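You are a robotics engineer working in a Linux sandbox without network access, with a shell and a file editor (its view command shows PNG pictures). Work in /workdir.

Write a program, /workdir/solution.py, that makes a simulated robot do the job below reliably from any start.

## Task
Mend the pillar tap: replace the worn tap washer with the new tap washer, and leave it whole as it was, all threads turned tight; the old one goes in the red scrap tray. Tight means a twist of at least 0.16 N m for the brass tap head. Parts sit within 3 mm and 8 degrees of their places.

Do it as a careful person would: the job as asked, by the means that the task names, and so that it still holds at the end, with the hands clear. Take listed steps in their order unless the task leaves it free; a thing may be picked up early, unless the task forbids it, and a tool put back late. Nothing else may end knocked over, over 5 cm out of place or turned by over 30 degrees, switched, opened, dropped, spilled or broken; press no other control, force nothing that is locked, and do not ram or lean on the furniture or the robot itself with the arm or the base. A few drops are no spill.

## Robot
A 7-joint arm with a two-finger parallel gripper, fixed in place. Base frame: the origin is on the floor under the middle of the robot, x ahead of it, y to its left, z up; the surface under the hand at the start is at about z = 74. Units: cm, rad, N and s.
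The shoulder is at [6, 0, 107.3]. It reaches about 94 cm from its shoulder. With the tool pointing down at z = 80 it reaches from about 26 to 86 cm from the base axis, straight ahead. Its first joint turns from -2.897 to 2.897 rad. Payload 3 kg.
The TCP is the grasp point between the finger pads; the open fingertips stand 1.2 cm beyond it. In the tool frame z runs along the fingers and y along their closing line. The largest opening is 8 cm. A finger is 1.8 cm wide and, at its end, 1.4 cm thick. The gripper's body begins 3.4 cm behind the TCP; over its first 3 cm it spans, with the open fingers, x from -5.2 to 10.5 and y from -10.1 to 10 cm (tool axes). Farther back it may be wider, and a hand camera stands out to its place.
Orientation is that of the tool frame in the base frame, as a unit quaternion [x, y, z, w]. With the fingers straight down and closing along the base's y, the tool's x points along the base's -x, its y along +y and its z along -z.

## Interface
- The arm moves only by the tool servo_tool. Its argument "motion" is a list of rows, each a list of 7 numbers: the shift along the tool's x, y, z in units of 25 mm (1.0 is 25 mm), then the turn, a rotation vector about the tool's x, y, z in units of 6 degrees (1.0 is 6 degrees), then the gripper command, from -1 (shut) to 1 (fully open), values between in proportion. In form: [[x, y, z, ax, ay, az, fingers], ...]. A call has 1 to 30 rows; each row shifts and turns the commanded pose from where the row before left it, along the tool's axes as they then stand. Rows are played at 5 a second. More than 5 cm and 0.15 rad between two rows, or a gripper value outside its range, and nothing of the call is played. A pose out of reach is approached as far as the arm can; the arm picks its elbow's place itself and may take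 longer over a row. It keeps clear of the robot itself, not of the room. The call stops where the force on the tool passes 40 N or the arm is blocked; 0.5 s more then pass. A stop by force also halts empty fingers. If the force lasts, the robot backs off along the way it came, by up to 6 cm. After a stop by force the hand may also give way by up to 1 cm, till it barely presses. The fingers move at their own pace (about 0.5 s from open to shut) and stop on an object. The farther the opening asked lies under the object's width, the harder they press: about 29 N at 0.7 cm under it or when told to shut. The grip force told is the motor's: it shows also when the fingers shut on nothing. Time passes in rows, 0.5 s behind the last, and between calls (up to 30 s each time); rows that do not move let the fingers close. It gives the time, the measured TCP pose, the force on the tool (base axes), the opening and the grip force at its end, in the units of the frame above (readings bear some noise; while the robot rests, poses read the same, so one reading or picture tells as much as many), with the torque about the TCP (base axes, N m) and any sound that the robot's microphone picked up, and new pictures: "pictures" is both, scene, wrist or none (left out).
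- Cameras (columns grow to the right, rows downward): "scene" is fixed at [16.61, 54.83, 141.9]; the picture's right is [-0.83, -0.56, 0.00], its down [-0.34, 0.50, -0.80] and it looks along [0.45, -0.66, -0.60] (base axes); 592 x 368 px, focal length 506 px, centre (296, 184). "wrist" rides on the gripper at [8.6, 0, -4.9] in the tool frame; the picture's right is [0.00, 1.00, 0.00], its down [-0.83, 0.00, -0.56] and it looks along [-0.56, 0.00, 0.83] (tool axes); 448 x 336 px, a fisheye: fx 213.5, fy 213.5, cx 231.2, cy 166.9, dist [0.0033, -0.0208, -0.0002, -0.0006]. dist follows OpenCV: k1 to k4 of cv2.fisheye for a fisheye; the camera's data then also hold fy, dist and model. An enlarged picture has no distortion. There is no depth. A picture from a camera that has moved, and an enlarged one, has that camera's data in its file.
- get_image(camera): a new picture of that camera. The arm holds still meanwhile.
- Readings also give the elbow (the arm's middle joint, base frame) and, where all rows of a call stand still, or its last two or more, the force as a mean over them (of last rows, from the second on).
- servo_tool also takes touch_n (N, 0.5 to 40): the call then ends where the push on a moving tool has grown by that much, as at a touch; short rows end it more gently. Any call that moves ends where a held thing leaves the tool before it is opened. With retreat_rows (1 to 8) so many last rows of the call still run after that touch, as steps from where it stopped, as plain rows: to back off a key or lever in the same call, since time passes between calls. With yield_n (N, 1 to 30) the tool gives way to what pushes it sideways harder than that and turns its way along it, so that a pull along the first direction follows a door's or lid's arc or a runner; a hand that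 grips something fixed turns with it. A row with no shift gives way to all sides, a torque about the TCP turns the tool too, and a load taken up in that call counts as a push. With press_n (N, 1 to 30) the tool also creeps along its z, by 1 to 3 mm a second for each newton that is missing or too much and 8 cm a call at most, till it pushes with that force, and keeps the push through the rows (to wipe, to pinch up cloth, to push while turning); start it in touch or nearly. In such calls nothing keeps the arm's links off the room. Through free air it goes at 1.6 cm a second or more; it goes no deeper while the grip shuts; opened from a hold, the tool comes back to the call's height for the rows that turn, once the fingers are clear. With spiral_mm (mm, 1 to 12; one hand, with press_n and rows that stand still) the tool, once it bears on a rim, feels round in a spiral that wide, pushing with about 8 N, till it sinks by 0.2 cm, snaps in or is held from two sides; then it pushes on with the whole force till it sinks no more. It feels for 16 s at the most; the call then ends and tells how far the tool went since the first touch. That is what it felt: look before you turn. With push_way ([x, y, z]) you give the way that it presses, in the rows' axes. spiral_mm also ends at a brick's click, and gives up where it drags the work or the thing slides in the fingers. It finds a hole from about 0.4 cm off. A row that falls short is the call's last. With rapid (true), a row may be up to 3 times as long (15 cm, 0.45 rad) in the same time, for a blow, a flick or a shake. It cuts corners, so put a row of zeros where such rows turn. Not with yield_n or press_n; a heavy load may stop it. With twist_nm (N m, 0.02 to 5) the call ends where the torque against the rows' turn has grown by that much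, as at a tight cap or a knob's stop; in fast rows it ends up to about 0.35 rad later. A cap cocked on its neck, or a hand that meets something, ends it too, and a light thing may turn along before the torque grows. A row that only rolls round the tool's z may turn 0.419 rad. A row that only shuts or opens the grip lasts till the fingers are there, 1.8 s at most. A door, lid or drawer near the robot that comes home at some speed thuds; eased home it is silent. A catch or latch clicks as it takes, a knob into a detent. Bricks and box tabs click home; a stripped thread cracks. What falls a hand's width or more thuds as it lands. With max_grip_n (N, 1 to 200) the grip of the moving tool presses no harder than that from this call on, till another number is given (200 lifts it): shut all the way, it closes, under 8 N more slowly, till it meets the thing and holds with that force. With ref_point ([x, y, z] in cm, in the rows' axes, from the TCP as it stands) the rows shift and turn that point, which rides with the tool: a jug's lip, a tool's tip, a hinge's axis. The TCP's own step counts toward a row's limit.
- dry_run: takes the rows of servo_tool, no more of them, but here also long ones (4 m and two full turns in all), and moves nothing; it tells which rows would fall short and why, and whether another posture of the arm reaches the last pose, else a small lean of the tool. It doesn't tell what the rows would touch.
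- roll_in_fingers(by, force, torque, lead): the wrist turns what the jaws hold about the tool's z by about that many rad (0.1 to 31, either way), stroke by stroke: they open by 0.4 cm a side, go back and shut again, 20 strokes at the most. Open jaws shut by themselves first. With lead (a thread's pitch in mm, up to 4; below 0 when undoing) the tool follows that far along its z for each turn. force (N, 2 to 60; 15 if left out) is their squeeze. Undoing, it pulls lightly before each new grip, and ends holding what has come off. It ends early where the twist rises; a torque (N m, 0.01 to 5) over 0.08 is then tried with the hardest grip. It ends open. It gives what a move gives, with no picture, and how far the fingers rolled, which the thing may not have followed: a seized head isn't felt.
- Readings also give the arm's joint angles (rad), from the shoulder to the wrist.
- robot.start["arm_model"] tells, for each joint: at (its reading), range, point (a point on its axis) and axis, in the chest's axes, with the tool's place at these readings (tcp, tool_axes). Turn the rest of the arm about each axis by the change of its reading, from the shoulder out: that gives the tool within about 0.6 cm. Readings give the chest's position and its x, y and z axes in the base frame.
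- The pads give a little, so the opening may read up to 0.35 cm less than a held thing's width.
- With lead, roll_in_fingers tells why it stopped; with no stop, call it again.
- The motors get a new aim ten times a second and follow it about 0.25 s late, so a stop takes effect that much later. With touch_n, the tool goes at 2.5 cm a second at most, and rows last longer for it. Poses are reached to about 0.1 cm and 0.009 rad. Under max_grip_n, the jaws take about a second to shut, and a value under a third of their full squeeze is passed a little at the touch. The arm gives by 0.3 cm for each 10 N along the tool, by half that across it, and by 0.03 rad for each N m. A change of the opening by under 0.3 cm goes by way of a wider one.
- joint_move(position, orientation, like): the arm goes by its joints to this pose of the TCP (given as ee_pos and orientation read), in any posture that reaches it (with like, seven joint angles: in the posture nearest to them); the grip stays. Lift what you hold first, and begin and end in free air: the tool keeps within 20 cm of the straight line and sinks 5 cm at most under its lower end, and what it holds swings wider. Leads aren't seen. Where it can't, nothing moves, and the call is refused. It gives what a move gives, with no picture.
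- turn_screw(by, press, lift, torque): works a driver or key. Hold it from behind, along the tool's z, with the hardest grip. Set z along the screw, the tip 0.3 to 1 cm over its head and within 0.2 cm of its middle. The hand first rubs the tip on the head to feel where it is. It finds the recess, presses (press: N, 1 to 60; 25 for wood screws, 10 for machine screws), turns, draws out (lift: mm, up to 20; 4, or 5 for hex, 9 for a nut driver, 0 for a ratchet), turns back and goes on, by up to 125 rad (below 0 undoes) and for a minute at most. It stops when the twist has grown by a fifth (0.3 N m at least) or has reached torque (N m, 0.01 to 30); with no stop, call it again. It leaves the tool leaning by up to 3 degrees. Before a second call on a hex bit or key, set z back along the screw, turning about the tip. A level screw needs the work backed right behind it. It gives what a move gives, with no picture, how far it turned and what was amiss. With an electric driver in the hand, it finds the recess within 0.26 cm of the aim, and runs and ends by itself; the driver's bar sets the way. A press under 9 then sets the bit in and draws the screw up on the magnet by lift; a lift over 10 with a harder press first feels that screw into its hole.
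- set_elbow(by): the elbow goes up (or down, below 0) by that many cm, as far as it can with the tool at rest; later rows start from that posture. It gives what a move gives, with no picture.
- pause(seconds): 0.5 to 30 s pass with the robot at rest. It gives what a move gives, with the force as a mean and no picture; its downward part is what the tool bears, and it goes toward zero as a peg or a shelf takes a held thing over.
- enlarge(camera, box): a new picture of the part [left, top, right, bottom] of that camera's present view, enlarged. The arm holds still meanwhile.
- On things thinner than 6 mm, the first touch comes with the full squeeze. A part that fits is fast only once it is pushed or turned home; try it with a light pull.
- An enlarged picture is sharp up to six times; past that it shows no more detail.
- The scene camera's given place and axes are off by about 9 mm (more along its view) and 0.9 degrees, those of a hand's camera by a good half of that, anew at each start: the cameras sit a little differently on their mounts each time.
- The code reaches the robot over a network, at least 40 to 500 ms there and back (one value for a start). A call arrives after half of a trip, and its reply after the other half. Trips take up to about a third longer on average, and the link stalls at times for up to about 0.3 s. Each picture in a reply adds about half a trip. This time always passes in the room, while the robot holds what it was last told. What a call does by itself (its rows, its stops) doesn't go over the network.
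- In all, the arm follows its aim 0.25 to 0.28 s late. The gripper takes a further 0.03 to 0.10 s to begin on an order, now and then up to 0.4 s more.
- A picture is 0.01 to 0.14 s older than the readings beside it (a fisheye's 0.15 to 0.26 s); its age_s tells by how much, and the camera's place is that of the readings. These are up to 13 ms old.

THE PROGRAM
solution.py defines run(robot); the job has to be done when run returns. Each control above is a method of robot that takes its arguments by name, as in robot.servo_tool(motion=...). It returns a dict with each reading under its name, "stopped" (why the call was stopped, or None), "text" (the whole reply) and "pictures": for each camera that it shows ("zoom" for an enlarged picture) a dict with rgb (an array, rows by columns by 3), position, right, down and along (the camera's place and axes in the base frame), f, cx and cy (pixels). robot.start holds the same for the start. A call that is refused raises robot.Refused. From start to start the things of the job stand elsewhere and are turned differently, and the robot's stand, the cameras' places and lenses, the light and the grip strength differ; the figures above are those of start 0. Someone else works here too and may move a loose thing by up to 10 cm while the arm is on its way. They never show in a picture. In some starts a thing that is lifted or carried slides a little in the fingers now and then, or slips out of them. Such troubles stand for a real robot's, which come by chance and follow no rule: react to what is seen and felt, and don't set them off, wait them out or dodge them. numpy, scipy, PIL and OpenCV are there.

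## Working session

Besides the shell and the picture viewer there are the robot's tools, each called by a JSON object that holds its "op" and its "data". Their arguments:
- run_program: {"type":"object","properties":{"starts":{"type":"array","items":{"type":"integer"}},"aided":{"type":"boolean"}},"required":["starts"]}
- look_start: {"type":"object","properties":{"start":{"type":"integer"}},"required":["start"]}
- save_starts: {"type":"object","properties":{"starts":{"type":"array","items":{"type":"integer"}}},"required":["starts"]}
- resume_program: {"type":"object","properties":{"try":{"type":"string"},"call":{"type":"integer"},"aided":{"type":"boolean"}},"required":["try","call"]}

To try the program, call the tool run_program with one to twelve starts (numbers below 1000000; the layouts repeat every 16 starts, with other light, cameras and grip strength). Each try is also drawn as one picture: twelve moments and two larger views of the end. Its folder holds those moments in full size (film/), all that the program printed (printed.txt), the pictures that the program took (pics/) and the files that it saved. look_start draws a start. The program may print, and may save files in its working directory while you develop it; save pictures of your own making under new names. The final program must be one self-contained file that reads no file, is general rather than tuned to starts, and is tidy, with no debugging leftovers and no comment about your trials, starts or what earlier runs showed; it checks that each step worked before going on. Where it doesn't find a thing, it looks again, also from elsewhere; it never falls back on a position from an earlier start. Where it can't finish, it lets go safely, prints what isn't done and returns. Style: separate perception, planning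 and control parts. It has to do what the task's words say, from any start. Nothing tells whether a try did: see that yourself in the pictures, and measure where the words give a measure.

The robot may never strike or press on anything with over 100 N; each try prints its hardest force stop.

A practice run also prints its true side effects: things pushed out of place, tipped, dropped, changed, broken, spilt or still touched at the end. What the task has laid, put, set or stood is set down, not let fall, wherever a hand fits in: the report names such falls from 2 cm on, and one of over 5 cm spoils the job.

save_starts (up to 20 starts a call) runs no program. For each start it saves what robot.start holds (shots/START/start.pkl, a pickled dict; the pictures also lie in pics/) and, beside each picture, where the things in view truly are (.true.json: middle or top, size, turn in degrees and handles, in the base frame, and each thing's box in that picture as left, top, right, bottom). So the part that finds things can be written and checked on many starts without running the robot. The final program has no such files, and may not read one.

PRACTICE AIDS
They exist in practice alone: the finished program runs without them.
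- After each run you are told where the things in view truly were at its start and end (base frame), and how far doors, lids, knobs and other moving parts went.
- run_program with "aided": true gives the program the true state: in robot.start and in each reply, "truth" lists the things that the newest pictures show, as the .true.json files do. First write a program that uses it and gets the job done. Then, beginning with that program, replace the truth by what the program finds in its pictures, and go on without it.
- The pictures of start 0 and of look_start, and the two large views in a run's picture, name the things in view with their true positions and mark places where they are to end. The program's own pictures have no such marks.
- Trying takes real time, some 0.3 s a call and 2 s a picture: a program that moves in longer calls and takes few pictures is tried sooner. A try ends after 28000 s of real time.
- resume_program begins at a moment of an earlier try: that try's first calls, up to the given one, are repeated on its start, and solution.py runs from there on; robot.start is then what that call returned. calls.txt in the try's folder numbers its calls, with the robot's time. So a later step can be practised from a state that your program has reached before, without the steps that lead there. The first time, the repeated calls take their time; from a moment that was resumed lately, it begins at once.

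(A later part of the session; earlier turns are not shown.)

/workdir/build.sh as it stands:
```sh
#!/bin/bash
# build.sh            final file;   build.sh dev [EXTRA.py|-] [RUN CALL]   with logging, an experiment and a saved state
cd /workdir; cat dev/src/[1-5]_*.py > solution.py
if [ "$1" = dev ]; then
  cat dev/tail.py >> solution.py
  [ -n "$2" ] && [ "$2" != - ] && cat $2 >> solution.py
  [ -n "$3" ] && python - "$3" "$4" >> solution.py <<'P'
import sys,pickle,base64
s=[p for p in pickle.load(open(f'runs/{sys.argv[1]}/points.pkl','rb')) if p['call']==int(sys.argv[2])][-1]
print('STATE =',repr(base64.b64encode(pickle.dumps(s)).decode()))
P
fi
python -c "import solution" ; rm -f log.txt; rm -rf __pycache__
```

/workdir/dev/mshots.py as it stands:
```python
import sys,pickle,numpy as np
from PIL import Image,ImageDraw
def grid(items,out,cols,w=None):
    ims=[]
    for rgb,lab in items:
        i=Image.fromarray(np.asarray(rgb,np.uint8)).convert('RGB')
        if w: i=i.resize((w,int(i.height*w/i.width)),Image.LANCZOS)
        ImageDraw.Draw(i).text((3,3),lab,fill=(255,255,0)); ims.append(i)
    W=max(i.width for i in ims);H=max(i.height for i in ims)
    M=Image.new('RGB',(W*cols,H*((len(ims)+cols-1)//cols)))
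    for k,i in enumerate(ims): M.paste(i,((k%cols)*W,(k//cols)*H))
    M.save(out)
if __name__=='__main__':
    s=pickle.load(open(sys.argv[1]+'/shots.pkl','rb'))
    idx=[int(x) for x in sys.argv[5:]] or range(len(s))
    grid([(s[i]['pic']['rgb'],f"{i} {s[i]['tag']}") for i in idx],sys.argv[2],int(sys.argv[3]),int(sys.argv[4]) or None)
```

```bash
cd /workdir && cat dev/src/3_planning.py dev/src/4_control.py
```

```text
# ======================================================================== planning

REACH = (33.0, 83.0)     # from the base's axis, at the table
SHOULDER = np.array([6.0, 0.0, 107.3])
ARM_LENGTH, WRIST_OFFSET, HAND_LENGTH = 71.7, 8.8, 20.7
LOOK_HEIGHT = 13.0       # of the tool over the table
HIGH = 32.0              # clear of the leaflets
PITCHES = np.array([-34, -25, -15, 0, 15, 30, 40, 50]) * DEG    # as far as the hand can lean at the table


def open_width(width):
    return min(8.0, width + 1.4)


def box_distance(boxes, points):
    if not len(points):
        return np.inf
    outside = np.maximum(np.maximum(boxes[:, :1] - points, points - boxes[:, 1:]), 0)
    return np.sqrt((outside ** 2).sum(2).min())


def lowest_corner(boxes, tool):
    up = tool.axes[2]
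    return tool.z + np.minimum(boxes[:, 0] * up, boxes[:, 1] * up).sum(1).min()


def within_reach(point, spare=0.5):
    """The nearest place on the same level that the tool gets to with the fingers down."""
    point = at_height(point * max(1, REACH[0] / gap(point, 0)), point[2])
    rise = point[2] + HAND_LENGTH - SHOULDER[2]
    limit = WRIST_OFFSET + np.sqrt(ARM_LENGTH ** 2 - rise ** 2) - spare
    return at_height(SHOULDER + (point - SHOULDER) * min(1, limit / gap(point, SHOULDER)), point[2])


def raised(tool, z):
    """The tool at a greater height, drawn in if it would be out of reach there."""
    return Pose(within_reach(at_height(tool.position, z)), tool.axes) if z > tool.z else tool


def wrist_allows(tool):
    way = bearing(tool.position)
    return WRIST_RANGE[0] <= tool_angles(tool)[0] - way <= WRIST_RANGE[1] and tool.axes[:, 2] @ heading(way) < 0.45


def survey_poses(point, table):
    """High poses from which the hand's camera sees the table round a point."""
    way = bearing(point)
    return [tool_pose(within_reach(at_height(point - back * heading(way), table + HIGH), 6), way + turn * DEG)
            for back, turn in ((16, 0), (3, -80), (3, 80))]


def calibration_poses(cap):
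    """Poses that show the cap from near and far, from all sides and in all parts of the picture."""
    way = bearing(cap)
    stations = [(0, 0, 13, 80, 0, 0), (0, 0, 3, 160, 0, 0), (0, 0, 3, 80, 0, 0), (3, 5, 8, 40, 0, 0),
                (0, 0, 5, 0, 0, 20), (0, 0, 5, 0, -20, 0), (-3, 0, 7, 0, 18, 0), (0, 0, 5, -40, 0, -20),
                (0, 0, 3, -80, 0, 0), (0, 0, 2, 0, 0, 0)]
    return [tool_pose(standing(cap, way + yaw * DEG).place([ahead, left, up]), way + yaw * DEG, pitch * DEG, roll * DEG)
            for ahead, left, up, yaw, pitch, roll in stations]


def screwed(pose, angle):
    """A pose on the tap's axis, carried along the thread; a positive angle undoes."""
    return pose.turned(angle * UP).shifted(THREAD_PITCH * angle / (2 * np.pi) * UP)


def nearest_turn(part, pose, yaw):
    """The same pose of an upright part, with the one of its like turns that is nearest to a yaw."""
    return pose @ standing([0, 0, 0], part.symmetry * np.round(wrapped(yaw - pose.yaw) / part.symmetry))


def tool_at(part, pose):
    """The tool at a part's proper grip, its yaw being the part's."""
    return pose @ tool_pose(part.grip_height * UP, 0)


def best_pitch(part, grip):
    """How far from steady a held part can be put on a table (under 1: it stands), and the tool's pitch for that."""
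    options = [(9.0, 0.0)]
    for pitch in np.arange(-50, 81, 2.5) * DEG:
        tool = tool_pose([0, 0, 0], 0, pitch)
        held = tool @ grip
        ground = part.heights(held).min()
        if lowest_corner(HAND, tool) > ground + 0.5 and lowest_corner(finger_boxes(2.0), tool) > ground - 0.2:
            fault = held.tilt / part.steady if held.tilt < part.steady else 2 + abs(held.tilt - part.fallen[0])
            options.append((fault, pitch))
    return min(options)


@dataclass
class Grasp:
    tool: Pose
    opening: float
    width: float = None      # at which the fingers should stop; None where the part turns as they shut


def proper_grasp(part, pose):
    return Grasp(tool_at(part, pose), open_width(part.grip_width), part.grip_width)


class Bench:
    """What stands where on the table, and the room that this leaves the hand."""

    def __init__(self, tap, views):
        self.tap = tap                    # at the table under its axis, x along the spout
        self.table = tap.z
        self.tray = None
        self.parts = {part: standing(tap.position + part.seat * UP) for part in (WORN, HEAD, HANDLE)}
        for view in views:
            self.tray = find_tray(view, self.table) or self.tray
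        self.spares = [at_height(place, self.table) for view in views
                       for place in likely_places(NEW, view, self.table + 1, self.near_tap, self.screens(NEW))
                       if view.shows("table", place - UP + ring(3.0)).mean() > 0.6]
        if self.spares:
            self.parts[NEW] = standing(max(self.spares, key=lambda place: (gap(self.spares, place) < 2).sum()))
        self.map_clutter(views)

    def map_clutter(self, views):
        """Takes whatever else covers the table to rise steeply behind its near edge, as a leaflet does."""
        cells = np.array([self.tap.position + ring(radius, corners=240) for radius in np.arange(1.0, 55.0)])
        flat = cells.reshape(-1, 3)
        known = self.over_board(flat, 1.5) | self.over_tray(flat, 2.0)
        if NEW in self.parts:
            known |= gap(flat, self.parts[NEW].position) < 3
        self.covered = ~(bare_table(views, flat) | known).reshape(cells.shape[:2])
        depth = np.zeros(self.covered.shape)
        for index in range(1, len(depth)):
            depth[index] = (depth[index - 1] + 1) * self.covered[index]
        self.clutter = (cells + np.minimum(1.9 * depth - 1, 27)[..., None] * UP)[self.covered]

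    def near_tap(self, points):
        return gap(points, self.tap.position) < 35

    def is_open(self, points):
        """For each point, whether no stranger stood there at first."""
        rings, spokes = self.covered.shape
        offset = (points - self.tap.position).T
        radius = np.hypot(*offset[:2]).round().astype(int)
        spoke = np.round(bearing(offset) * spokes / (2 * np.pi)).astype(int) % spokes
        fringed = cv2.dilate(self.covered.astype(np.uint8), np.ones((3, 3))) > 0
        free = ~fringed[np.clip(radius - 1, 0, rings - 1), spoke] & (radius < rings)
        return np.any([free] + [gap(points, spare) < 2.5 for spare in self.spares], axis=0)

    def over_board(self, points, margin=0.0):
        along, across, _ = self.tap.local(points).T
        return (along > BOARD_ALONG[0] - margin) & (along < BOARD_ALONG[1] + margin) & (abs(across) < BOARD_ACROSS + margin)

    def over_tray(self, points, margin=0.0):
        if self.tray is None:
            return np.zeros(np.shape(points)[:-1], bool)
        return (np.abs(self.tray.local(points))[..., :2] < TRAY_SIZE[:2] / 2 + margin).all(-1)

    def in_tap(self, point):
        return gap(point, self.tap.position) < 3 and point[2] > self.table + 6.5

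    def on_tap(self, part, pose):
        return self.in_tap(pose.place(part.middle))

    def grounds(self, part, point):
        """The places at or under a point on which a part may rest."""
        if self.in_tap(point):
            return [self.tap.position + (part.seat + rise) * UP for rise in (0, 0.8, 1.7)]
        heights = [TRAY_FLOOR if self.over_tray(point) else 0] + [BOARD_TOP] * int(self.over_board(point, 2.0))
        return [at_height(point, self.table + height) for height in heights]

    def screens(self, part, point=None):
        """Convex pieces that may hide a part or be taken for it. In the tap, the wall mirrors the washers."""
        if point is not None and self.in_tap(point):
            fixed = [lathe((1.45, WORN.seat), (1.45, RIM_TOP))] if part.sole else []
            others = [other for other, pose in self.parts.items() if not self.on_tap(other, pose)]
        else:
            fixed, others = TAP_BODY, self.parts
        return [self.tap.place(piece) for piece in fixed] + [
            self.parts[other].place(piece) for other in others if other is not part for piece in other.pieces]

    def suspects(self, part, view):
        """Places at which a view may show a part: by its colour, or else as a small thing on the open table."""
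        screens = self.screens(part)
        places = likely_places(part, view, self.table + 1.2, self.is_open, screens)
        screens.append(self.tap.place(lattice(BOARD_ALONG, [-BOARD_ACROSS, BOARD_ACROSS], [0, BOARD_TOP])))
        if self.tray is not None:
            screens.append(self.tray.place(lattice([-0.5, 0.5], [-0.5, 0.5], [0, 1]) * TRAY_SIZE))
        others = small_things(view, self.table + 1.0, screens)
        places += list(others[self.is_open(others)])
        return [place for place in places if gap(place, within_reach(place)) < 12]

    def obstacles(self, without=None):
        column = lathe(*[(2.1, z) for z in np.linspace(BOARD_TOP, RIM_TOP, 8)], corners=12)
        spout = lattice(np.arange(3.0, 9.5), [-0.9, 0, 0.9], [6.0, 7.5, 8.7])
        bend = lattice(np.arange(5.0, 9.5), [-0.6, 0.6], [9.7])
        board = lattice(np.arange(BOARD_ALONG[0], BOARD_ALONG[1] + 0.1), np.arange(-BOARD_ACROSS, BOARD_ACROSS + 0.1),
                        [BOARD_TOP])
        points = [self.clutter, self.tap.place(np.vstack([column, spout, bend, board]))]
        points += [pose.place(part.points) for part, pose in self.parts.items() if part is not without]
        if self.tray is not None:
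            top = lattice(np.linspace(-0.5, 0.5, 21), np.linspace(-0.5, 0.5, 17), [0.5, 1.0])
            points.append(self.tray.place(top[np.abs(top[:, :2]).max(1) > 0.49] * TRAY_SIZE))
        return np.vstack(points)

    def room(self, tool, boxes, obstacles):
        """The least distance from some boxes that ride with the tool to the table and the obstacles."""
        near = obstacles[gap(obstacles, tool.position) < 26]
        return min(box_distance(boxes, tool.local(near)), lowest_corner(boxes, tool) - self.table)

    def ease(self, tool, opening, obstacles):
        """How freely the hand comes down to a pose; None where it doesn't fit."""
        way_in = [tool.shifted(rise * UP) for rise in (0, 2, 5, 9)]
        if not wrist_allows(tool) or lowest_corner(HAND, tool) < self.table + 0.25:
            return None
        near = obstacles[gap(obstacles, tool.position) < 30]
        points = np.vstack([pose.local(near) for pose in way_in])
        body, fingers = box_distance(HAND, points), box_distance(finger_boxes(opening), points)
        if body < 0.3 or fingers < 0.1:
            return None
        yaw, pitch, _ = tool_angles(tool)
        turn = yaw - bearing(tool.position)     # a leaning hand is easiest across the line of the arm
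        strain = 0.15 * abs(turn - 20 * DEG) + abs(pitch) * (0.5 + abs(turn - 90 * DEG))
        return min(body, 3.0) + 2 * min(fingers, 1.0) - strain

    def route(self, start, goal, opening, load=None):
        """Up, across and down, with the hand and its load (points in the tool's frame) clear of all."""
        boxes = np.vstack([HAND, finger_boxes(opening)])
        if load is not None:
            boxes = np.vstack([boxes, [[load.min(0), load.max(0)]]])
        obstacles = self.obstacles()
        z = max(start.z, goal.z)
        while z < self.table + HIGH:
            across = between(raised(start, z), raised(goal, z), 2.0, 0.2)
            at_ends = min(self.room(raised(end, z), boxes, obstacles) for end in (start, goal))
            if min(self.room(pose, boxes, obstacles) for pose in across) > np.clip(at_ends - 0.3, 0.5, 1.5):
                break
            z += 1.5
        return [raised(start, z), raised(goal, z), goal]

    def viewpoints(self, point):
        """Two poses with room for the hand that show a point from different sides, nothing in between."""
        obstacles = self.obstacles()
        screens = obstacles[(gap(obstacles, point) < 15) & (obstacles[:, 2] > point[2] + 1.5)]
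        boxes = np.vstack([HAND, finger_boxes(8.0, 0.0)])
        options = []
        for turn in np.arange(-90, 181, 30) * DEG:
            yaw = bearing(point) + turn
            z = max(self.table + LOOK_HEIGHT, point[2] + 4.5)
            tool = tool_pose(within_reach(at_height(point - 2 * heading(yaw), z)), yaw)
            while tool.z < self.table + HIGH and self.room(tool, boxes, obstacles) < 1.2:
                tool = raised(tool, tool.z + 2)
            sight = point + np.linspace(0.1, 0.9, 12)[:, None] * (tool.place([8.6, 0, -4.9]) - point)
            view = np.linalg.norm(screens[:, None] - sight, axis=2).min(initial=3.5)
            options.append((view - 0.1 * tool.z - 0.2 * abs(turn - 20 * DEG), turn, tool))
        pairs = [pair for pair in itertools.combinations(options, 2) if 80 * DEG < pair[1][1] - pair[0][1] < 160 * DEG]
        return [tool for _, _, tool in max(pairs, key=lambda pair: pair[0][0] + pair[1][0])]

    def free_spots(self, near):
        """Places to put a part down, the best first: close by, in easy reach and well away from everything else."""
        obstacles = self.obstacles()
        spots = self.tap.position + lattice(np.arange(-36, 37, 2.0), np.arange(-36, 37, 2.0), [0])
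        spots = spots[(gap(spots, 0) > REACH[0] + 4) & (gap(spots, 0) < REACH[1] - 5)]
        space = np.array([gap(obstacles, spot).min() for spot in spots])
        costs = gap(spots, near) + 5 * np.maximum(11 - space, 0) + 0.7 * np.maximum(abs(gap(spots, 0) - 55) - 8, 0)
        return spots[np.argsort(costs)][space[np.argsort(costs)] > 5]

    def grasps(self, part, pose, goal=None):
        """The proper grips of an upright part, the best first. The wrist must also suit the part's goal."""
        obstacles = self.obstacles(part)
        options = []
        for spin in np.arange(0, 2 * np.pi - 0.01, part.symmetry):
            turn = standing([0, 0, 0], spin)
            grasp = proper_grasp(part, pose @ turn)
            ease = self.ease(grasp.tool, grasp.opening, obstacles) if pose.tilt < 15 * DEG else None
            if ease is not None and (goal is None or wrist_allows(tool_at(part, goal @ turn))):
                options.append((ease, grasp))
        return best_first(options)

    def over_ground(self, tool, skin):
        """The tool, raised till the fingertips clear what a part lies on."""
        ground = max(self.table, skin[:, 2].min())
        return tool.shifted(max(0, ground + 0.15 - lowest_corner(finger_boxes(0.0), tool)) * UP)

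    def pinches(self, part, pose):
        """Other grips, for a part that has fallen or stands in a corner; first those that let it be stood up."""
        obstacles = self.obstacles(part)
        skin = pose.place(part.skin)
        options = []
        for rod in part.rods:
            points = pose.place(rod.points)
            along = points[-1] - points[0]
            step = np.pi if gap(along, 0) > 0.3 * np.linalg.norm(along) else 30 * DEG
            opening = open_width(rod.width)
            boxes = np.vstack([HAND, finger_boxes(opening, rod.width + 0.4)])
            for point, turn, pitch in itertools.product(points, np.arange(0, 2 * np.pi - 0.01, step), PITCHES):
                tool = self.over_ground(tool_pose(point, bearing(along) + turn, pitch), skin)
                ease = self.ease(tool, opening, obstacles) if box_distance(boxes, tool.local(skin)) > 0.12 else None
                if ease is not None:
                    fault, _ = best_pitch(part, tool.inverse() @ pose)
                    score = ease - 5 * min(fault, 2) - 0.3 * gap(point, points[0])
                    options.append((score, Grasp(tool, opening, rod.width)))
        return best_first(options)

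    def grabs(self, part, pose):
        """Grips round the middle of a part from any side, which only serve to get it out of a corner."""
        obstacles = self.obstacles(part)
        skin = pose.place(part.skin)
        options = []
        for yaw, pitch in itertools.product(np.arange(0, 360, 15) * DEG, PITCHES):
            tool = self.over_ground(tool_pose(pose.place(part.balance * UP), yaw, pitch), skin)
            ahead, across, _ = standing(tool.position, yaw).local(skin).T
            passed = across[abs(ahead) < 1.3 + 3 * abs(np.sin(pitch))]
            tool = tool.shifted((passed.min() + passed.max()) / 2 * heading(yaw + np.pi / 2))
            opening = open_width(np.ptp(passed))
            ease = self.ease(tool, opening, obstacles) if box_distance(HAND, tool.local(skin)) > 0.3 else None
            if ease is not None:
                options.append((ease - 0.5 * opening, Grasp(tool, opening)))
        return best_first(options)

    def set_downs(self, part, grip, width, spot, pitch=None):
        """Tool poses that stand a held part on a spot, or put it there at a given pitch; the best first.

        A part that can't be stood from this grip is laid across the line of the arm, where the next grip can.
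        """
        obstacles = self.obstacles()
        fault, pitch = best_pitch(part, grip) if pitch is None else (0, pitch)
        options = []
        for turn in (np.arange(-90, 181, 15) if fault < 1 else np.array([75, 90, 105])) * DEG:
            tool = tool_pose(spot, bearing(spot) + turn, pitch)
            held = tool @ grip
            tool = tool.shifted(at_height(spot - held.place(part.middle), spot[2] - part.heights(held).min()))
            ease = self.ease(tool, open_width(width), obstacles)
            if ease is not None:
                options.append((ease, tool))
        return best_first(options)


# ========================================================================= control

class Mishap(Exception):
    """Something went wrong that another try may put right."""
    weight = 1


class Unseen(Mishap):
    """A whole search has found nothing, which is seldom worth repeating."""
    weight = 9


class Arm:
    """Moves the hand by rows of servo_tool, and keeps track of the pose that it was told."""

    def __init__(self, robot):
        self.robot = robot
        self.reading = robot.start
        self.aim = self.pose
        self.fingers = 1.0
        self.holding = 0.0       # the width of what is held

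    @property
    def pose(self):
        return Pose(self.reading["ee_pos"], Rotation.from_quat(self.reading["orientation"]).as_matrix())

    @property
    def width(self):
        return self.reading["width"]

    def rows(self, poses):
        rows = []
        for before, after in zip([self.aim] + poses, poses):
            step = before.inverse() @ after
            turn = Rotation.from_matrix(step.axes).as_rotvec()
            rows.append(np.r_[step.position / 2.5, turn / (6 * DEG), self.fingers].tolist())
        return rows

    def play(self, poses, **options):
        """One call. Returns why it was stopped, if it was."""
        self.reading = self.robot.servo_tool(motion=self.rows(poses), **options)
        stop = self.reading["stopped"] or ""
        elsewhere = stop or "press_n" in options or "out of reach" in self.reading["text"]
        self.aim = self.pose if elsewhere else poses[-1]
        self.check_hold()
        return stop

    def rest(self, seconds=0.5):
        self.reading = self.robot.pause(seconds=seconds)
        self.check_hold()

    def check_hold(self):
        if not self.holding:
            return
        if self.width < 0.3 or "left the tool" in (self.reading["stopped"] or ""):
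            self.holding = 0.0
            raise Mishap("the part slipped out of the fingers")
        if abs(self.width - self.holding) > 0.25:
            self.holding = self.width
            raise Mishap("the part slid in the fingers")

    def move(self, goal, pace=4.0, turn=0.13, **guards):
        """Goes to a pose. Returns False where one of the guards (touch_n, twist_nm) ended the move."""
        for _ in range(8):
            poses = between(self.aim, goal, pace, turn)
            stop = self.play(poses[:30], **guards)
            if not stop and len(poses) <= 30:
                return True
            if stop and "left the tool" not in stop:
                if guards:
                    return False
                break
        raise Mishap(f"the arm was held up ({stop or 'out of reach'})")

    def reaches(self, route):
        poses = [pose for start, goal in zip([self.aim] + route, route) for pose in between(start, goal, 30, 1.0)]
        return "short" not in self.robot.dry_run(motion=self.rows(poses))["text"]

    def comes_down_to(self, tool):
        return self.reaches([tool.shifted(8 * UP), tool])

    def settle(self, goal):
        """Creeps to a pose in free air, and takes up what the joints' friction leaves over."""
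        self.move(goal, pace=0.5)
        for _ in range(3):
            miss = goal.position - self.pose.position
            twist = Rotation.from_matrix(goal.axes @ self.pose.axes.T).as_rotvec()
            if np.linalg.norm(miss) < 0.07 and np.linalg.norm(twist) < 0.012:
                break
            self.aim = goal.shifted(-0.6 * miss).turned(-0.6 * twist)
            self.move(goal)

    def press(self, force, seconds=5, **options):
        """Pushes along the fingers, giving way to the side."""
        self.play([self.aim] * int(5 * seconds), press_n=force, **(options or {"yield_n": 1}))

    def open(self, width):
        self.fingers = float(np.clip(width / 4 - 1, -1, 1))
        self.holding = 0.0
        self.play([self.aim])

    def close(self, squeeze):
        self.fingers = -1.0
        self.play([self.aim] * 3, max_grip_n=squeeze)
        self.holding = self.width if self.width > 0.3 else 0.0


class Eyes:
    """Takes pictures and hands them out as views."""

    def __init__(self, robot, arm):
        self.robot, self.arm = robot, arm
        self.lens = robot.start["pictures"]["wrist"]
        self.on_tool = arm.pose.inverse() @ told_pose(self.lens)
        self.hues = {name: table_hue(picture["rgb"]) for name, picture in robot.start["pictures"].items()}
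        self.mounts = {name: Pose([0, 0, 0]) for name in self.hues}

    def view(self, picture, camera):
        view = View(picture, self.hues[camera], self.mounts[camera])
        if camera == "wrist":
            view.mark_hand(self.arm.pose, self.arm.width)
        return view

    def overview(self, camera="wrist"):
        return self.view(self.robot.get_image(camera=camera)["pictures"][camera], camera)

    def close_up(self, point, radius):
        self.arm.rest()
        camera = Camera(self.lens, self.arm.pose @ self.on_tool @ self.mounts["wrist"])
        size = np.array(np.shape(self.lens["rgb"])[1::-1]) - 1
        half = np.clip(radius * camera.scale(point), 37, size[1] / 2 - 1)
        middle = np.clip(camera.project(point), half, size - half)
        box = np.r_[middle - half, middle + half].round().astype(int).tolist()
        return self.view(self.robot.enlarge(camera="wrist", box=box)["pictures"]["zoom"], "wrist")
```

```bash
cd /workdir && cat dev/src/5_job.py; cat dev/ed.py; cat dev/hdr.py
```

```text
# ============================================================================= job

PATIENCE = 25            # the weight of mishaps after which a step is given up
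TIGHT = 0.36             # N m; well over the least that counts as tight


class Job:
    def __init__(self, robot):
        self.troubles = (Mishap, robot.Refused, ValueError, cv2.error)    # the last two: a picture that makes no sense
        self.arm = Arm(robot)
        self.eyes = Eyes(robot, self.arm)
        self.bench = None
        self.homes = {}      # part: its pose in the whole tap
        self.lost = {}       # part: where it was last known to be
        self.held = None     # the part in the hand,
        self.grip = None     # its pose in the tool's frame,
        self.lean = None     # and, where that pose is unsure, the pitch at which it was picked up
        self.dropped = set()  # parts that have fallen to where they are
        self.foiled = []     # tool poses at which a grip has failed
        self.doubted = []    # places from which a part has seemed to move

    def run(self):
        steps = [("find the tap", self.find_tap),
                 ("take the handle off", self.take_handle_off),
                 ("take the head out", self.take_head_out),
                 ("put the worn washer in the scrap tray", self.scrap_worn_washer),
                 ("put the new washer in", self.fit_new_washer),
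                 ("screw the head in tight", self.fit_head),
                 ("push the handle on", self.fit_handle),
                 ("see that the worn washer is still in the tray", self.scrap_worn_washer)]
        try:
            while steps and self.persist(*steps[0]):
                steps.pop(0)
        finally:
            self.withdraw()
            print("Not done: " + "; ".join(name for name, _ in steps) if steps else "The tap is mended.")

    def persist(self, name, step):
        """Tries a step, with the hand emptied before each new try."""
        patience = PATIENCE
        while patience > 0:
            try:
                self.empty_hand()
                step()
                return True
            except self.troubles as trouble:
                print(f"While trying to {name}: {trouble}")
                patience -= getattr(trouble, "weight", Mishap.weight)
        return False

    def empty_hand(self):
        """Notes a part that has slipped out as lost, and puts down one that is still held."""
        part = self.held
        if part is None:
            return
        if not self.arm.holding:
            self.lost[part] = self.arm.pose.position
            self.dropped.add(part)
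            self.held = None
        elif not self.bench.on_tap(part, self.arm.pose @ self.grip) or self.lifts_freely():
            self.check_grip()
            self.lift()
            self.park()
        else:
            self.release()

    def withdraw(self):
        """Lets go of whatever is held, on a free spot or else straight below, and takes the hand up."""
        arm = self.arm
        table = self.bench.table if self.bench else TABLE_GUESS

        def lower():
            if arm.holding:
                arm.move(arm.aim.lifted_to(table), pace=0.4, touch_n=2.5)
                arm.open(open_width(arm.width))

        def rise():
            arm.move(raised(arm.aim, table + HIGH), pace=2.0)

        for step in (self.empty_hand, lower, rise):
            try:
                step()
            except self.troubles as trouble:
                print(f"While letting go: {trouble}")

    # ---- the steps

    def find_tap(self):
        """Finds the tap, and measures it and the hand camera's mount on the handle's blue cap."""
        views, cap = self.search_tap()
        self.bench = self.map_bench(views, cap)
        sightings = []
        boxes = np.vstack([HAND, finger_boxes(8.0)])
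        for tool in calibration_poses(cap):
            if len(sightings) < 3:
                tool = tool.shifted(1.5 * UP)
            if self.bench.room(tool, boxes, self.bench.obstacles()) < 0.7 or not self.arm.reaches([tool]):
                continue
            self.travel(tool)
            view = self.eyes.close_up(cap - 0.5 * UP, 4.0)
            pixel = cap_pixel(view, cap)
            if pixel is not None:
                sightings.append((view, pixel))
        if len(sightings) < 6:
            raise Mishap("the blue cap doesn't show from close by")
        mount, cap, misfit = calibrate(sightings, cap)
        if misfit > 0.1:
            raise Mishap("the views of the blue cap don't agree")
        self.eyes.mounts["wrist"] = mount
        close_ups = [view for view, _ in sightings]
        for view in views + close_ups:
            view.remount(mount)
        self.bench = self.map_bench(views, cap)
        self.homes[HANDLE] = self.bench.parts[HANDLE] = handle_under(close_ups, cap)

    def take_handle_off(self):
        pose = self.locate(HANDLE)
        if self.bench.on_tap(HANDLE, pose):
            self.pick_up(HANDLE, pose)
            self.park()
            self.confirm(HANDLE, lambda pose: not self.bench.on_tap(HANDLE, pose), "is still on the tap")

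    def take_head_out(self):
        pose = self.locate(HEAD)
        self.homes.setdefault(HEAD, standing(self.bench.tap.position + HEAD.seat * UP, pose.yaw))
        if self.bench.on_tap(HEAD, pose):
            if self.in_thread(pose):
                self.unscrew(pose)
                self.lift()
            else:
                self.pick_up(HEAD, pose)
            self.park()
            self.confirm(HEAD, lambda pose: not self.bench.on_tap(HEAD, pose), "is still on the tap")

    def scrap_worn_washer(self):
        pose = self.locate(WORN)
        if not self.bench.on_tap(WORN, pose):
            self.find_tray()
            if self.in_tray(pose) and WORN not in self.dropped:
                return
        self.dropped.discard(WORN)
        self.pick_up(WORN, pose)
        tray = self.find_tray().position
        if not self.set_down(tray + TRAY_FLOOR * UP, lambda: gap(self.find_tray(go=False).position, tray) < 1):
            raise Mishap("the tray has moved or has no room for the hand")
        self.confirm(WORN, self.in_tray, "isn't in the tray")

    def fit_new_washer(self):
        home = standing(self.bench.tap.position + NEW.seat * UP)

        def seated(pose):
            top = pose.place(NEW.height * UP) - home.place(NEW.height * UP)
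            return abs(top[2]) < 0.25 and gap(top, 0) < 0.35

        pose = self.locate(NEW)
        if seated(pose) and NEW not in self.dropped:
            return
        self.fetch(NEW, pose)
        home = standing(home.position, (tool_pose(home.position, bearing(home.position)) @ self.grip).yaw)
        self.offer(home, RIM_TOP - NEW.seat)
        self.push_home(home, 0.15)
        self.release()
        self.confirm(NEW, seated, "isn't seated")

    def fit_head(self):
        home = self.homes[HEAD]
        pose = self.locate(HEAD)
        if not self.in_thread(pose):
            if not self.bench.on_tap(HEAD, pose):
                self.fit_new_washer()      # sees that it is still seated
            self.fetch(HEAD, pose, home)
            self.offer(home, NEW.seat + NEW.height - HEAD.seat)
            self.push_home(home, 0.7)
            pose = self.arm.pose @ self.grip
        self.screw_in(standing(at_height(home.position, pose.z), pose.yaw))
        self.release()
        self.confirm(HEAD, lambda pose: abs(pose.z - home.z) < 0.2, "isn't down on its seat")

    def fit_handle(self):
        home = self.homes[HANDLE]

        def in_place(pose):
            return (gap(pose.position, home.position) < 0.25 and abs(pose.z - home.z) < 0.17 and pose.tilt < 5 * DEG
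                    and abs(wrapped(pose.yaw - home.yaw, HANDLE.symmetry)) < 7 * DEG)

        pose = self.locate(HANDLE)
        if in_place(pose) and HANDLE not in self.dropped:
            return
        self.fetch(HANDLE, pose, home)
        self.offer(home, HEAD.seat + HEAD.height - HANDLE.seat)
        self.push_home(home, 0.6)
        self.arm.move(self.arm.aim.shifted(-1.0 * UP), pace=0.1, touch_n=10)
        self.release()
        self.confirm(HANDLE, in_place, "isn't in its place")

    # ---- looking

    def search_tap(self):
        """Views from round the tap and the rough place of its cap; sweeps the table if no picture shows it."""
        arm, eyes = self.arm, self.eyes
        first = [eyes.overview("wrist"), eyes.overview("scene")]
        arm.move(raised(arm.aim, TABLE_GUESS + HIGH))
        tried = []
        for way in [None] + [angle * DEG for angle in (0, 45, 90, -45, -90)]:
            if way is not None:
                arm.move(tool_pose(at_height(45 * heading(way), TABLE_GUESS + HIGH + 5), way))
                first = [eyes.overview("wrist"), eyes.overview("scene")]
            for guess in guess_tap(first)[:3]:
                if any(gap(guess, other) < 6 for other in tried):
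                    continue
                tried.append(guess)
                views = []
                for tool in survey_poses(guess, TABLE_GUESS):
                    arm.move(tool)
                    views.append(eyes.overview())
                cap = find_cap(views)
                if cap is not None and gap(cap, guess) < 12:
                    return first[:1] + views, cap
        raise Unseen("no tap is in sight")

    @staticmethod
    def map_bench(views, cap):
        foot = cap - CAP_TOP * UP
        return Bench(standing(foot, find_spout(views, foot)), views)

    def look_round(self, near):
        """Overviews from here, then from higher up: of a place, and of the table round the tap."""
        yield self.eyes.overview()
        tap = self.bench.tap.position
        side = 22 * heading(bearing(tap) + np.pi / 2)
        for point in (near, tap, 0.75 * tap + side, 0.75 * tap - side):
            for tool in survey_poses(point, self.bench.table):
                self.travel(tool)
                yield self.eyes.overview()
        yield self.eyes.overview("scene")

    def find_tray(self, go=True):
        bench = self.bench
        if go and bench.tray is not None:
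            self.travel(bench.viewpoints(bench.tray.position)[0])
        for view in self.look_round((bench.tray or bench.tap).position):
            tray = find_tray(view, bench.table)
            if tray is not None:
                bench.tray = tray
                return tray
        raise Unseen("the scrap tray isn't in sight")

    def locate(self, part):
        """The part's pose, looked for where it should be, and then wherever its colour shows."""
        bench = self.bench
        if part in bench.parts and part not in self.lost:
            near = bench.parts[part].place(part.middle)
            if self.inspect(part, near, bench.parts[part]):
                return bench.parts[part]
            self.lost[part] = near
        near = self.lost.setdefault(part, bench.tap.position)
        yaw = (bench.parts.get(part) or self.homes.get(part) or bench.tap).yaw
        bench.parts[part] = standing(bench.tap.position + (part.seat + 1) * UP, yaw)    # most in the way there
        tap_top = bench.tap.position + (part.seat + part.middle[2]) * UP
        self.view_from(bench.viewpoints(at_height(near, bench.table))[0])
        tried = []
        for turn, view in enumerate(self.look_round(near)):
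            places = sorted(bench.suspects(part, view), key=lambda place: gap(place, near))
            for place in places[:4] + [tap_top] * bool(gap(near, tap_top) < 6 or turn > 3):
                if all(np.linalg.norm(place - other) > 2.5 for other in tried):
                    tried.append(place)
                    if self.inspect(part, place):
                        del self.lost[part]
                        return bench.parts[part]
        raise Unseen(f"the {part.name} isn't in sight")

    def view_from(self, tool):
        self.travel(tool)
        if self.held is None and self.arm.fingers < 1:
            self.arm.open(8.0)

    def inspect(self, part, near, expected=None):
        """Measures the part's pose near a place, from two sides. Returns whether it is there."""
        bench = self.bench
        yaw = tool_angles(self.arm.aim)[0]
        views = []
        for tool in sorted(bench.viewpoints(near), key=lambda tool: abs(tool_angles(tool)[0] - yaw)):
            self.view_from(tool)
            views.append(self.eyes.close_up(near, part.size + (1.5 if expected else 3.5)))
        pose = measure_pose(part, views, bench.grounds(part, near), expected, bench.screens(part, near))
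        if pose is None:
            return False
        if pose.tilt < (15 if part.sole and bench.on_tap(part, pose) else 6) * DEG:
            pose = standing(pose.place(part.grip_height * UP) - part.grip_height * UP, pose.yaw)
            pose = nearest_turn(part, pose, bench.parts[part].yaw)
        bench.parts[part] = pose
        return True

    def confirm(self, part, test, fault):
        if not test(self.locate(part)):
            raise Mishap(f"the {part.name} {fault}")

    def in_tray(self, pose):
        return self.bench.over_tray(pose.place(WORN.middle), -0.8) and pose.z < self.bench.table + 2

    def in_thread(self, pose):
        seat = self.bench.tap.position + HEAD.seat * UP
        return gap(pose.position, seat) < 0.4 and pose.z - seat[2] < 0.75

    def check_still(self, part, pose):
        """Makes sure that a part is still at the pose that was measured.

        One look from close by can mislead, so a pose that was doubted and has been measured again is believed.
        """
        middle = pose.place(part.middle)
        if self.bench.on_tap(part, pose) or any(np.linalg.norm(middle - place) < 0.2 for place in self.doubted):
            return
        view = self.eyes.close_up(middle, part.size + 1)
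        outlines = Outlines(part, [view], middle, part.size + 0.5, blind=self.bench.screens(part))
        now = outlines.fit(pose, np.array([0.1, 0.1, 0.01, 0.01, 0.01, 0.02]), softness=FINE)
        least = 0.2 if part is HANDLE and pose.tilt > np.pi / 2 else 0.5    # bare chrome mirrors the fingers
        shift = np.linalg.norm(view.project(now.place(part.middle)) - view.project(middle)) / view.scale(middle)
        if outlines.match(now) < least or shift > 0.3:
            self.doubted.append(middle)
            raise Mishap(f"the {part.name} has moved")

    def check_grip(self):
        """Looks how the held part sits in the fingers now."""
        part = self.held
        if self.lean is not None:
            return
        view = self.eyes.close_up((self.arm.pose @ self.grip).place(part.middle), part.size + 1.5)
        seen = estimate_grip(part, view, self.arm.pose, self.grip)
        if np.linalg.norm(seen.place(part.points) - self.grip.place(part.points), axis=1).max() > 0.25:
            self.grip = seen

    # ---- handling

    def travel(self, goal):
        arm = self.arm
        load = self.grip.place(self.held.points) if self.held else None
        for pose in self.bench.route(arm.aim, goal, arm.width if self.held else 4 * arm.fingers + 4, load):
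            if np.abs(pose.position - arm.aim.position).max() > 0.01 or not np.allclose(pose.axes, arm.aim.axes, atol=1e-3):
                arm.move(pose, pace=2.5 if self.held else 4.0)

    def pick_up(self, part, pose):
        """Lifts a part by whatever grip will do."""
        bench = self.bench
        if not any(self.take(part, pose, grips(part, pose)) for grips in (bench.grasps, bench.pinches, bench.grabs)):
            self.foiled = []
            raise Mishap(f"the hand doesn't fit round the {part.name}")

    def fetch(self, part, pose, goal=None):
        """Lifts a part by its proper grip; one that lies or is hemmed in is first stood in the open."""
        for _ in range(5):
            if self.take(part, pose, self.bench.grasps(part, pose, goal)):
                return
            self.pick_up(part, pose)
            self.park()
            pose = self.locate(part)
        raise Mishap(f"the {part.name} can't be stood up")

    def take(self, part, pose, grasps):
        """Lifts a part by the first of these grips that the arm reaches, if there is one."""
        for grasp in grasps:
            if not any(alike(grasp.tool, tool) for tool in self.foiled) and self.arm.comes_down_to(grasp.tool):
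                self.grasp(part, pose, grasp)
                self.lift()
                return True
        return False

    def grasp(self, part, pose, grasp):
        arm, tool = self.arm, grasp.tool
        clear = part.heights(pose).max() + 0.8 - lowest_corner(finger_boxes(grasp.opening), tool)
        self.travel(tool.shifted((clear + 1.5) * UP))
        arm.open(grasp.opening)
        self.check_still(part, pose)
        arm.settle(tool.shifted(clear * UP))
        if arm.move(tool, pace=0.4, touch_n=5):
            arm.settle(tool)
        elif arm.pose.z > tool.z + 0.3:
            self.foiled.append(tool)
            arm.move(arm.aim.shifted(clear * UP), pace=1.0)
            raise Mishap(f"the fingers met something on their way to the {part.name}")
        self.check_still(part, pose)
        self.shut_on(part, pose, grasp)

    def shut_on(self, part, pose, grasp):
        arm = self.arm
        miss = grasp.tool.local(arm.pose.position) * [part is not HANDLE, 0, 1]    # the pads centre the part
        arm.close(part.squeeze)
        if not arm.holding or abs(arm.width - (grasp.width or arm.width)) > 0.3:
            self.foiled.append(grasp.tool)
            arm.open(max(open_width(arm.width), grasp.opening))
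            raise Mishap(f"the fingers didn't shut on the {part.name}")
        self.held, self.grip = part, (grasp.tool.inverse() @ pose).shifted(-miss)
        self.lean = None if grasp.width else tool_angles(grasp.tool)[1]
        self.bench.parts.pop(part, None)

    def lift(self):
        """Draws the held part straight up, slowly while it may still be in the tap."""
        arm = self.arm
        pose = arm.aim @ self.grip
        if self.bench.on_tap(self.held, pose):
            top = {HANDLE: HEAD.seat + HEAD.height, HEAD: WORN.seat + WORN.height}.get(self.held, RIM_TOP)
            arm.move(arm.aim.shifted(max(0.5, self.bench.table + top + 0.5 - pose.z) * UP), pace=0.3)
        arm.move(arm.aim.shifted(1.5 * UP), pace=1.0)

    def lifts_freely(self):
        """A light pull; the tool stays where it was if the held part is fast."""
        arm = self.arm
        start = arm.aim
        if arm.move(start.shifted(0.5 * UP), pace=0.1, touch_n=4.5):
            return True
        arm.move(start)
        return False

    def release(self):
        arm, part = self.arm, self.held
        pose = self.bench.parts[part] = arm.pose @ self.grip
        self.held = None
        self.dropped.discard(part)
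        arm.open(open_width(arm.width))
        arm.move(arm.aim.lifted_to(max(arm.aim.z + 1, part.heights(pose).max() + 2.5)), pace=1.5)
        if pose.tilt > 6 * DEG or self.lean is not None:
            self.lost[part] = pose.place(part.middle)

    def park(self):
        """Puts the held part on a free spot of the table."""
        spots = self.bench.free_spots(self.arm.aim.position)
        if self.lean is not None or best_pitch(self.held, self.grip)[0] > 1:
            spots = spots[gap(spots, self.arm.aim.position) > 7]     # it won't be easier to stand up where it lay
        while len(spots):
            spot = spots[0]
            if self.set_down(spot, lambda: self.is_bare(spot)):
                return
            spots = spots[gap(spots, spot) > 5]
        raise Mishap("the table has no free spot")

    def is_bare(self, spot):
        """Whether the hand's camera shows bare table round a spot, as far as it sees."""
        view = self.eyes.overview()
        points = spot + np.vstack([ring(2.0), ring(4.0)])
        hidden = ~view.heeded([(self.arm.pose @ self.grip).place(self.held.points)])
        return view.marked(view.mask("table") | hidden | ~view.lit, points, outside=True).mean() > 0.9

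    def set_down(self, spot, still_free):
        """Lowers the held part till it touches, and lets go. Returns False where the spot won't do."""
        arm, part = self.arm, self.held
        for looked in (False, True):
            tool = next(filter(arm.comes_down_to, self.bench.set_downs(part, self.grip, arm.width, spot, self.lean)), None)
            if tool is None:
                return False
            self.travel(tool.shifted(7 * UP))
            if not looked:
                self.check_grip()
        if not still_free():
            return False
        arm.move(tool.shifted(2.5 * UP), pace=1.5)
        for _ in range(3):       # a touch that comes early must come again before it is believed
            if arm.move(tool.shifted(-1.0 * UP), pace=0.2, touch_n=2.5):
                raise Mishap(f"the {part.name} didn't come down on anything")
            if arm.pose.z < tool.z + 0.4:
                break
        self.release()
        return True

    def offer(self, home, depth):
        """Brings the held part just over its place in the tap, into which it goes by depth."""
        part = self.held
        self.travel((home @ self.grip.inverse()).shifted((depth + 2.5) * UP))
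        self.check_grip()
        tool = home @ self.grip.inverse()
        if tool_pose(tool.position, 0).axes[:, 2] @ tool.axes[:, 2] < np.cos(8 * DEG) or \
                np.linalg.norm(home.local(tool.position) - part.grip_height * UP) > 0.7:
            raise Mishap(f"the {part.name} has shifted in the fingers")
        self.arm.settle(tool.shifted((depth + 0.4) * UP))

    def push_home(self, home, within):
        """Presses the held part gently into the tap, till its foot is within so much of its home."""
        for options in ({}, {}, {"spiral_mm": 4}):
            self.arm.press(4, **options)
            if (self.arm.pose @ self.grip).z - home.z < within:
                return
        raise Mishap(f"the {self.held.name} doesn't go into its place")

    def grip_hexagon(self, pose, turn):
        """Grips the head where it sits in the tap, with the wrist near a turn from the line of the arm."""
        arm = self.arm
        grasp = proper_grasp(HEAD, nearest_turn(HEAD, pose, bearing(pose.position) + turn))
        if self.held is None:
            self.grasp(HEAD, pose, grasp)
        else:
            self.held = None
            self.bench.parts[HEAD] = pose
            arm.open(grasp.opening)
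            arm.move(grasp.tool, turn=0.4)
            arm.settle(grasp.tool)
            self.shut_on(HEAD, pose, grasp)
        return grasp.tool

    def unscrew(self, pose):
        """Undoes the head by half turns, till a light pull lifts it."""
        for _ in range(12):
            tool = self.grip_hexagon(pose, -40 * DEG)
            self.arm.move(screwed(tool, 179.9 * DEG), turn=0.2)
            pose = screwed(pose, np.pi)
            if self.lifts_freely():
                return
        raise Mishap("the head doesn't come out")

    def screw_in(self, pose):
        """Runs the head in by half turns till it bites, then tightens it degree by degree."""
        arm = self.arm
        for _ in range(12):
            tool = self.grip_hexagon(pose, 140 * DEG)
            if not arm.move(screwed(tool, -179.9 * DEG), turn=0.15, twist_nm=0.1):
                break
            pose = screwed(pose, -np.pi)
        for _ in range(35):
            arm.move(arm.aim.turned(-1.5 * DEG * UP))
            if arm.reading["wrist_torque"][2] > TIGHT:
                return
        raise Mishap("the head doesn't come tight")


def run(robot):
    Job(robot).run()
import glob
def rep(old,new,count=1):
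    hits=[p for p in sorted(glob.glob('/workdir/dev/src/*.py')) if old in open(p).read()]
    assert len(hits)==1,(hits,old)
    s=open(hits[0]).read(); assert count==0 or s.count(old)==count,(s.count(old),old)
    open(hits[0],'w').write(s.replace(old,new))
def cut(start,end,new):
    """replace from `start` up to (not including) `end`"""
    hits=[p for p in sorted(glob.glob('/workdir/dev/src/*.py')) if start in open(p).read()]
    assert len(hits)==1,(hits,start)
    s=open(hits[0]).read(); i=s.index(start); j=s.index(end,i+len(start)) if end else len(s)
    open(hits[0],'w').write(s[:i]+new+s[j:])
import sys,pickle,glob,numpy as np
sys.path.insert(0,'/workdir/dev')
exec(''.join(open(f).read() for f in sorted(glob.glob('/workdir/dev/src/[1-3]_*.py'))))
from mshots import grid
np.set_printoptions(precision=2, suppress=True, linewidth=220)
NAMES = {HANDLE: ('cross handle', 45), HEAD: ('brass tap head', 90), WORN: ('worn tap washer', 0), NEW: ('new tap washer', 0)}
def load(run):
    d=glob.glob(f'/workdir/runs/{run}*')[0]
    S=pickle.load(open(d+'/shots.pkl','rb')); P=pickle.load(open(d+'/points.pkl','rb'))[-1]
    for s in S:
        cam='scene' if 'scene' in s['tag'] else 'wrist'
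        s['view']=View(s['pic'],P['hues'][cam],Pose(*P['mount']) if cam=='wrist' else Pose([0,0,0]))
        s['call']=int(s['tag'].split()[0])
        if s.get('p') is not None: s['tool']=Pose(s['p'],Rotation.from_quat(s['q']).as_matrix())
    for s in S:
        if 'tool' in s and 'scene' not in s['tag']: s['view'].mark_hand(s['tool'],s.get('w',0.0))
    return S,P
def overlay(s,part=None,pose=None,colour=None):
    rgb=np.array(s['pic']['rgb'],np.uint8).copy(); v=s['view']
    if colour:
        m=v.mask(colour).astype(np.uint8); c,_=cv2.findContours(m,cv2.RETR_LIST,cv2.CHAIN_APPROX_NONE); cv2.drawContours(rgb,c,-1,(255,0,255),1)
    if pose is not None:
        m=v.draw(part.showing(colour,pose) if colour in part.looks else part.pieces,pose).astype(np.uint8); c,_=cv2.findContours(m,cv2.RETR_LIST,cv2.CHAIN_APPROX_NONE); cv2.drawContours(rgb,c,-1,(255,255,0),1)
    return rgb,s['tag']
def bench_of(P):
    b=Bench.__new__(Bench); N={p.name:p for p in NAMES}; Q=lambda p: None if p is None else Pose(*p)
    b.tap=Q(P['tap']); b.table=b.tap.z; b.tray=Q(P['tray']); b.parts={N[k]:Q(v) for k,v in P['parts'].items()}; b.clutter=P['clutter'].astype(float); b.spares=P.get('spares',[])
    if 'covered' in P: b.covered=P['covered']
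    else:
        c=np.zeros((54,240),bool); o=b.clutter-b.tap.position
        c[np.hypot(o[:,0],o[:,1]).round().astype(int)-1,np.round(np.arctan2(o[:,1],o[:,0])*240/2/np.pi).astype(int)%240]=True; b.covered=c
    return b
def outline(rgb,mask,col):
    c,_=cv2.findContours(mask.astype(np.uint8),cv2.RETR_LIST,cv2.CHAIN_APPROX_NONE); cv2.drawContours(rgb,c,-1,col,1); return rgb
```

```bash
cd /workdir && bash build.sh && sed -n 370,440p solution.py; awk 'length>120{print NR": "length}' solution.py; diff -r dev/src_032 dev/src
```

```text
        return self.marked(self.mask(colour), points)

    def blobs(self, colour, least=4):
        """Middle and area in pixels of each patch of a colour."""
        _, _, stats, middles = cv2.connectedComponentsWithStats(self.mask(colour).astype(np.uint8))
        return [(middle, area) for middle, area in zip(middles[1:], stats[1:, 4]) if area >= least]

    def hulls(self, pieces, pose):
        pixels = (self.project(pose.place(piece)) for piece in pieces)
        return [points[cv2.convexHull(points.astype(np.float32), returnPoints=False)[:, 0]] for points in pixels]

    def outside(self, pieces, pose, pixels):
        """How many pixels each of these lies outside the pieces' outline."""
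        distances = [np.full(len(pixels), np.inf)]
        for hull in self.hulls(pieces, pose):
            sides = np.roll(hull, -1, axis=0) - hull
            normals = sides[:, ::-1] * [1, -1] / np.maximum(np.hypot(*sides.T), 1e-9)[:, None]
            distances.append((pixels @ normals.T - (hull * normals).sum(1)).max(1))
        return np.min(distances, axis=0)

    def draw(self, pieces, pose):
        canvas = np.zeros(self.lit.shape, np.uint8)
        for hull in self.hulls(pieces, pose):
            cv2.fillConvexPoly(canvas, np.round(16 * hull.clip(-1e4, 1e4)).astype(np.int32), 1, shift=4)
        return canvas > 0


def grown(mask, pixels):
    return cv2.distanceTransform((~mask).astype(np.uint8), cv2.DIST_L2, 3) <= pixels


def crossing(views, pixels):
    """The point nearest to one ray of each view, and the farthest that a ray passes it."""
    rays = [view.rays(pixel) for view, pixel in zip(views, pixels)]
    across = [np.eye(3) - np.outer(ray, ray) for ray in rays]
    point = np.linalg.lstsq(sum(across), sum(a @ v.pose.position for a, v in zip(across, views)), rcond=None)[0]
    return point, max(np.linalg.norm(a @ (point - v.pose.position)) for a, v in zip(across, views))


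# ---- the tap

def guess_tap(views):
    """Places for the blue cap, the likeliest first: brass over a board that lies on the table."""
    guesses = []
    for view in views:
        for pixel, area in view.blobs("brass"):
            head = view.on_level(pixel, TABLE_GUESS + HEAD.seat + 2)
            foot = at_height(head, TABLE_GUESS)
            score = (min(1.0, area / view.scale(head) ** 2 / 5)
                     * view.shows("wood", foot + ring(3.3, BOARD_TOP)).mean()
                     * view.shows("table", foot + ring(7.5)).mean())
            if score > 0.01 and 20 < gap(foot, 0) < 100:
                guesses.append((score, foot + CAP_TOP * UP))
    return best_first(guesses)


def find_cap(views):
    """The blue cap, where two views agree on it and show the brass head under it."""
    found = []
    for pair in itertools.combinations(views, 2):
        for blobs in itertools.product(*(view.blobs("blue", 8) for view in pair)):
            cap, miss = crossing(pair, [pixel for pixel, _ in blobs])
            head = cap + ring(1.2, HEAD.seat + 1.5 - CAP_TOP)
            if miss < 1.5 and all(0.4 < area / view.scale(cap) ** 2 < 2.4 and view.shows("brass", head).mean() > 0.25
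                                  for view, (_, area) in zip(pair, blobs)):
                found.append(cap)
    if not found:
        return None
    return max(found, key=lambda cap: sum(np.linalg.norm(cap - other) < 2 for other in found))


210: 121
567: 121
847: 124
1507: 124
1615: 123
diff -r dev/src_032/2_perception.py dev/src/2_perception.py
267c267,268
<     def screens(self, view, pose):
---
>     def soles(self, view, pose):
>         """The pieces that hide the part's colour from this view."""
271c272
<         return view.draw(self.part.showing(colour, pose), pose) & ~view.draw(self.screens(view, pose), pose)
---
>         return view.draw(self.part.showing(colour, pose), pose) & ~view.draw(self.soles(view, pose), pose)
275,277c276,281
<         return np.concatenate([np.zeros(0)] + [
<             np.maximum(view.outside(self.part.showing(colour, pose), pose, edge),
<                        -view.outside(self.screens(view, pose), pose, edge)) / view.scale(pose.position) for view, colour, edge in self.edges])
---
>         misses = [np.zeros(0)]
>         for view, colour, edge in self.edges:
>             outside = view.outside(self.part.showing(colour, pose), pose, edge)
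>             hidden = -view.outside(self.soles(view, pose), pose, edge)
>             misses.append(np.maximum(outside, hidden) / view.scale(pose.position))
>         return np.concatenate(misses)
310,322c314,329
<         overlaps = []
<         for view, colour, mask, heeded in self.masks:
<             eye = pose.local(view.pose.position)
<             capped = "blue" in self.part.looks and eye[2] > 0.3 * np.linalg.norm(eye)
<             drawn = self.draw(view, colour, pose) & heeded
<             near = mask & grown(drawn, 0.5 * view.scale(pose.position))
<             if colour == "blue" and not capped:
<                 overlaps.append(1 - (drawn & mask).sum() / max(1, drawn.sum()))
<             elif colour != "blue" and capped:      # the cap vouches for it, whatever grey lies behind
<                 overlaps.append(np.sqrt((drawn & mask).sum() / max(1, drawn.sum())))
<             else:
<                 overlaps.append((drawn & mask).sum() / max(1, (drawn | near).sum()))
<         return min(overlaps)
---
>         return min(self.overlap(pose, *seen) for seen in self.masks)
> 
>     def overlap(self, pose, view, colour, mask, heeded):
>         drawn = self.draw(view, colour, pose) & heeded
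>         common = (drawn & mask).sum()
>         eye = pose.local(view.pose.position)
>         cap_shows = "blue" in self.part.looks and eye[2] > 0.3 * np.linalg.norm(eye)
>         if colour == "blue" and not cap_shows:
>             return 1 - common / max(1, drawn.sum())
>         if colour != "blue" and cap_shows:      # the cap vouches for it, whatever grey lies behind
>             return np.sqrt(common / max(1, drawn.sum()))
>         either = (drawn | mask & grown(drawn, 0.5 * view.scale(pose.position))).sum()
>         sole = view.draw(self.soles(view, pose), pose) & heeded
>         if sole.any():                          # it counts half, as any colour but the table's will do
>             common, either = common + (sole & ~view.mask("table")).sum() / 2, either + sole.sum() / 2
>         return common / max(1, either)
diff -r dev/src_032/5_job.py dev/src/5_job.py
11c11
<         self.robot = robot
---
>         self.troubles = (Mishap, robot.Refused, ValueError, cv2.error)    # the last two: a picture that makes no sense
33,36c33,38
<         while steps and self.persist(*steps[0]):
<             steps.pop(0)
<         self.withdraw()
<         print("Not done: " + "; ".join(name for name, _ in steps) if steps else "The tap is mended.")
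---
>         try:
>             while steps and self.persist(*steps[0]):
>                 steps.pop(0)
>         finally:
>             self.withdraw()
>             print("Not done: " + "; ".join(name for name, _ in steps) if steps else "The tap is mended.")
46c48
<             except (Mishap, self.robot.Refused) as trouble:
---
>             except self.troubles as trouble:
83c85
<             except (Mishap, self.robot.Refused) as trouble:
---
>             except self.troubles as trouble:
```

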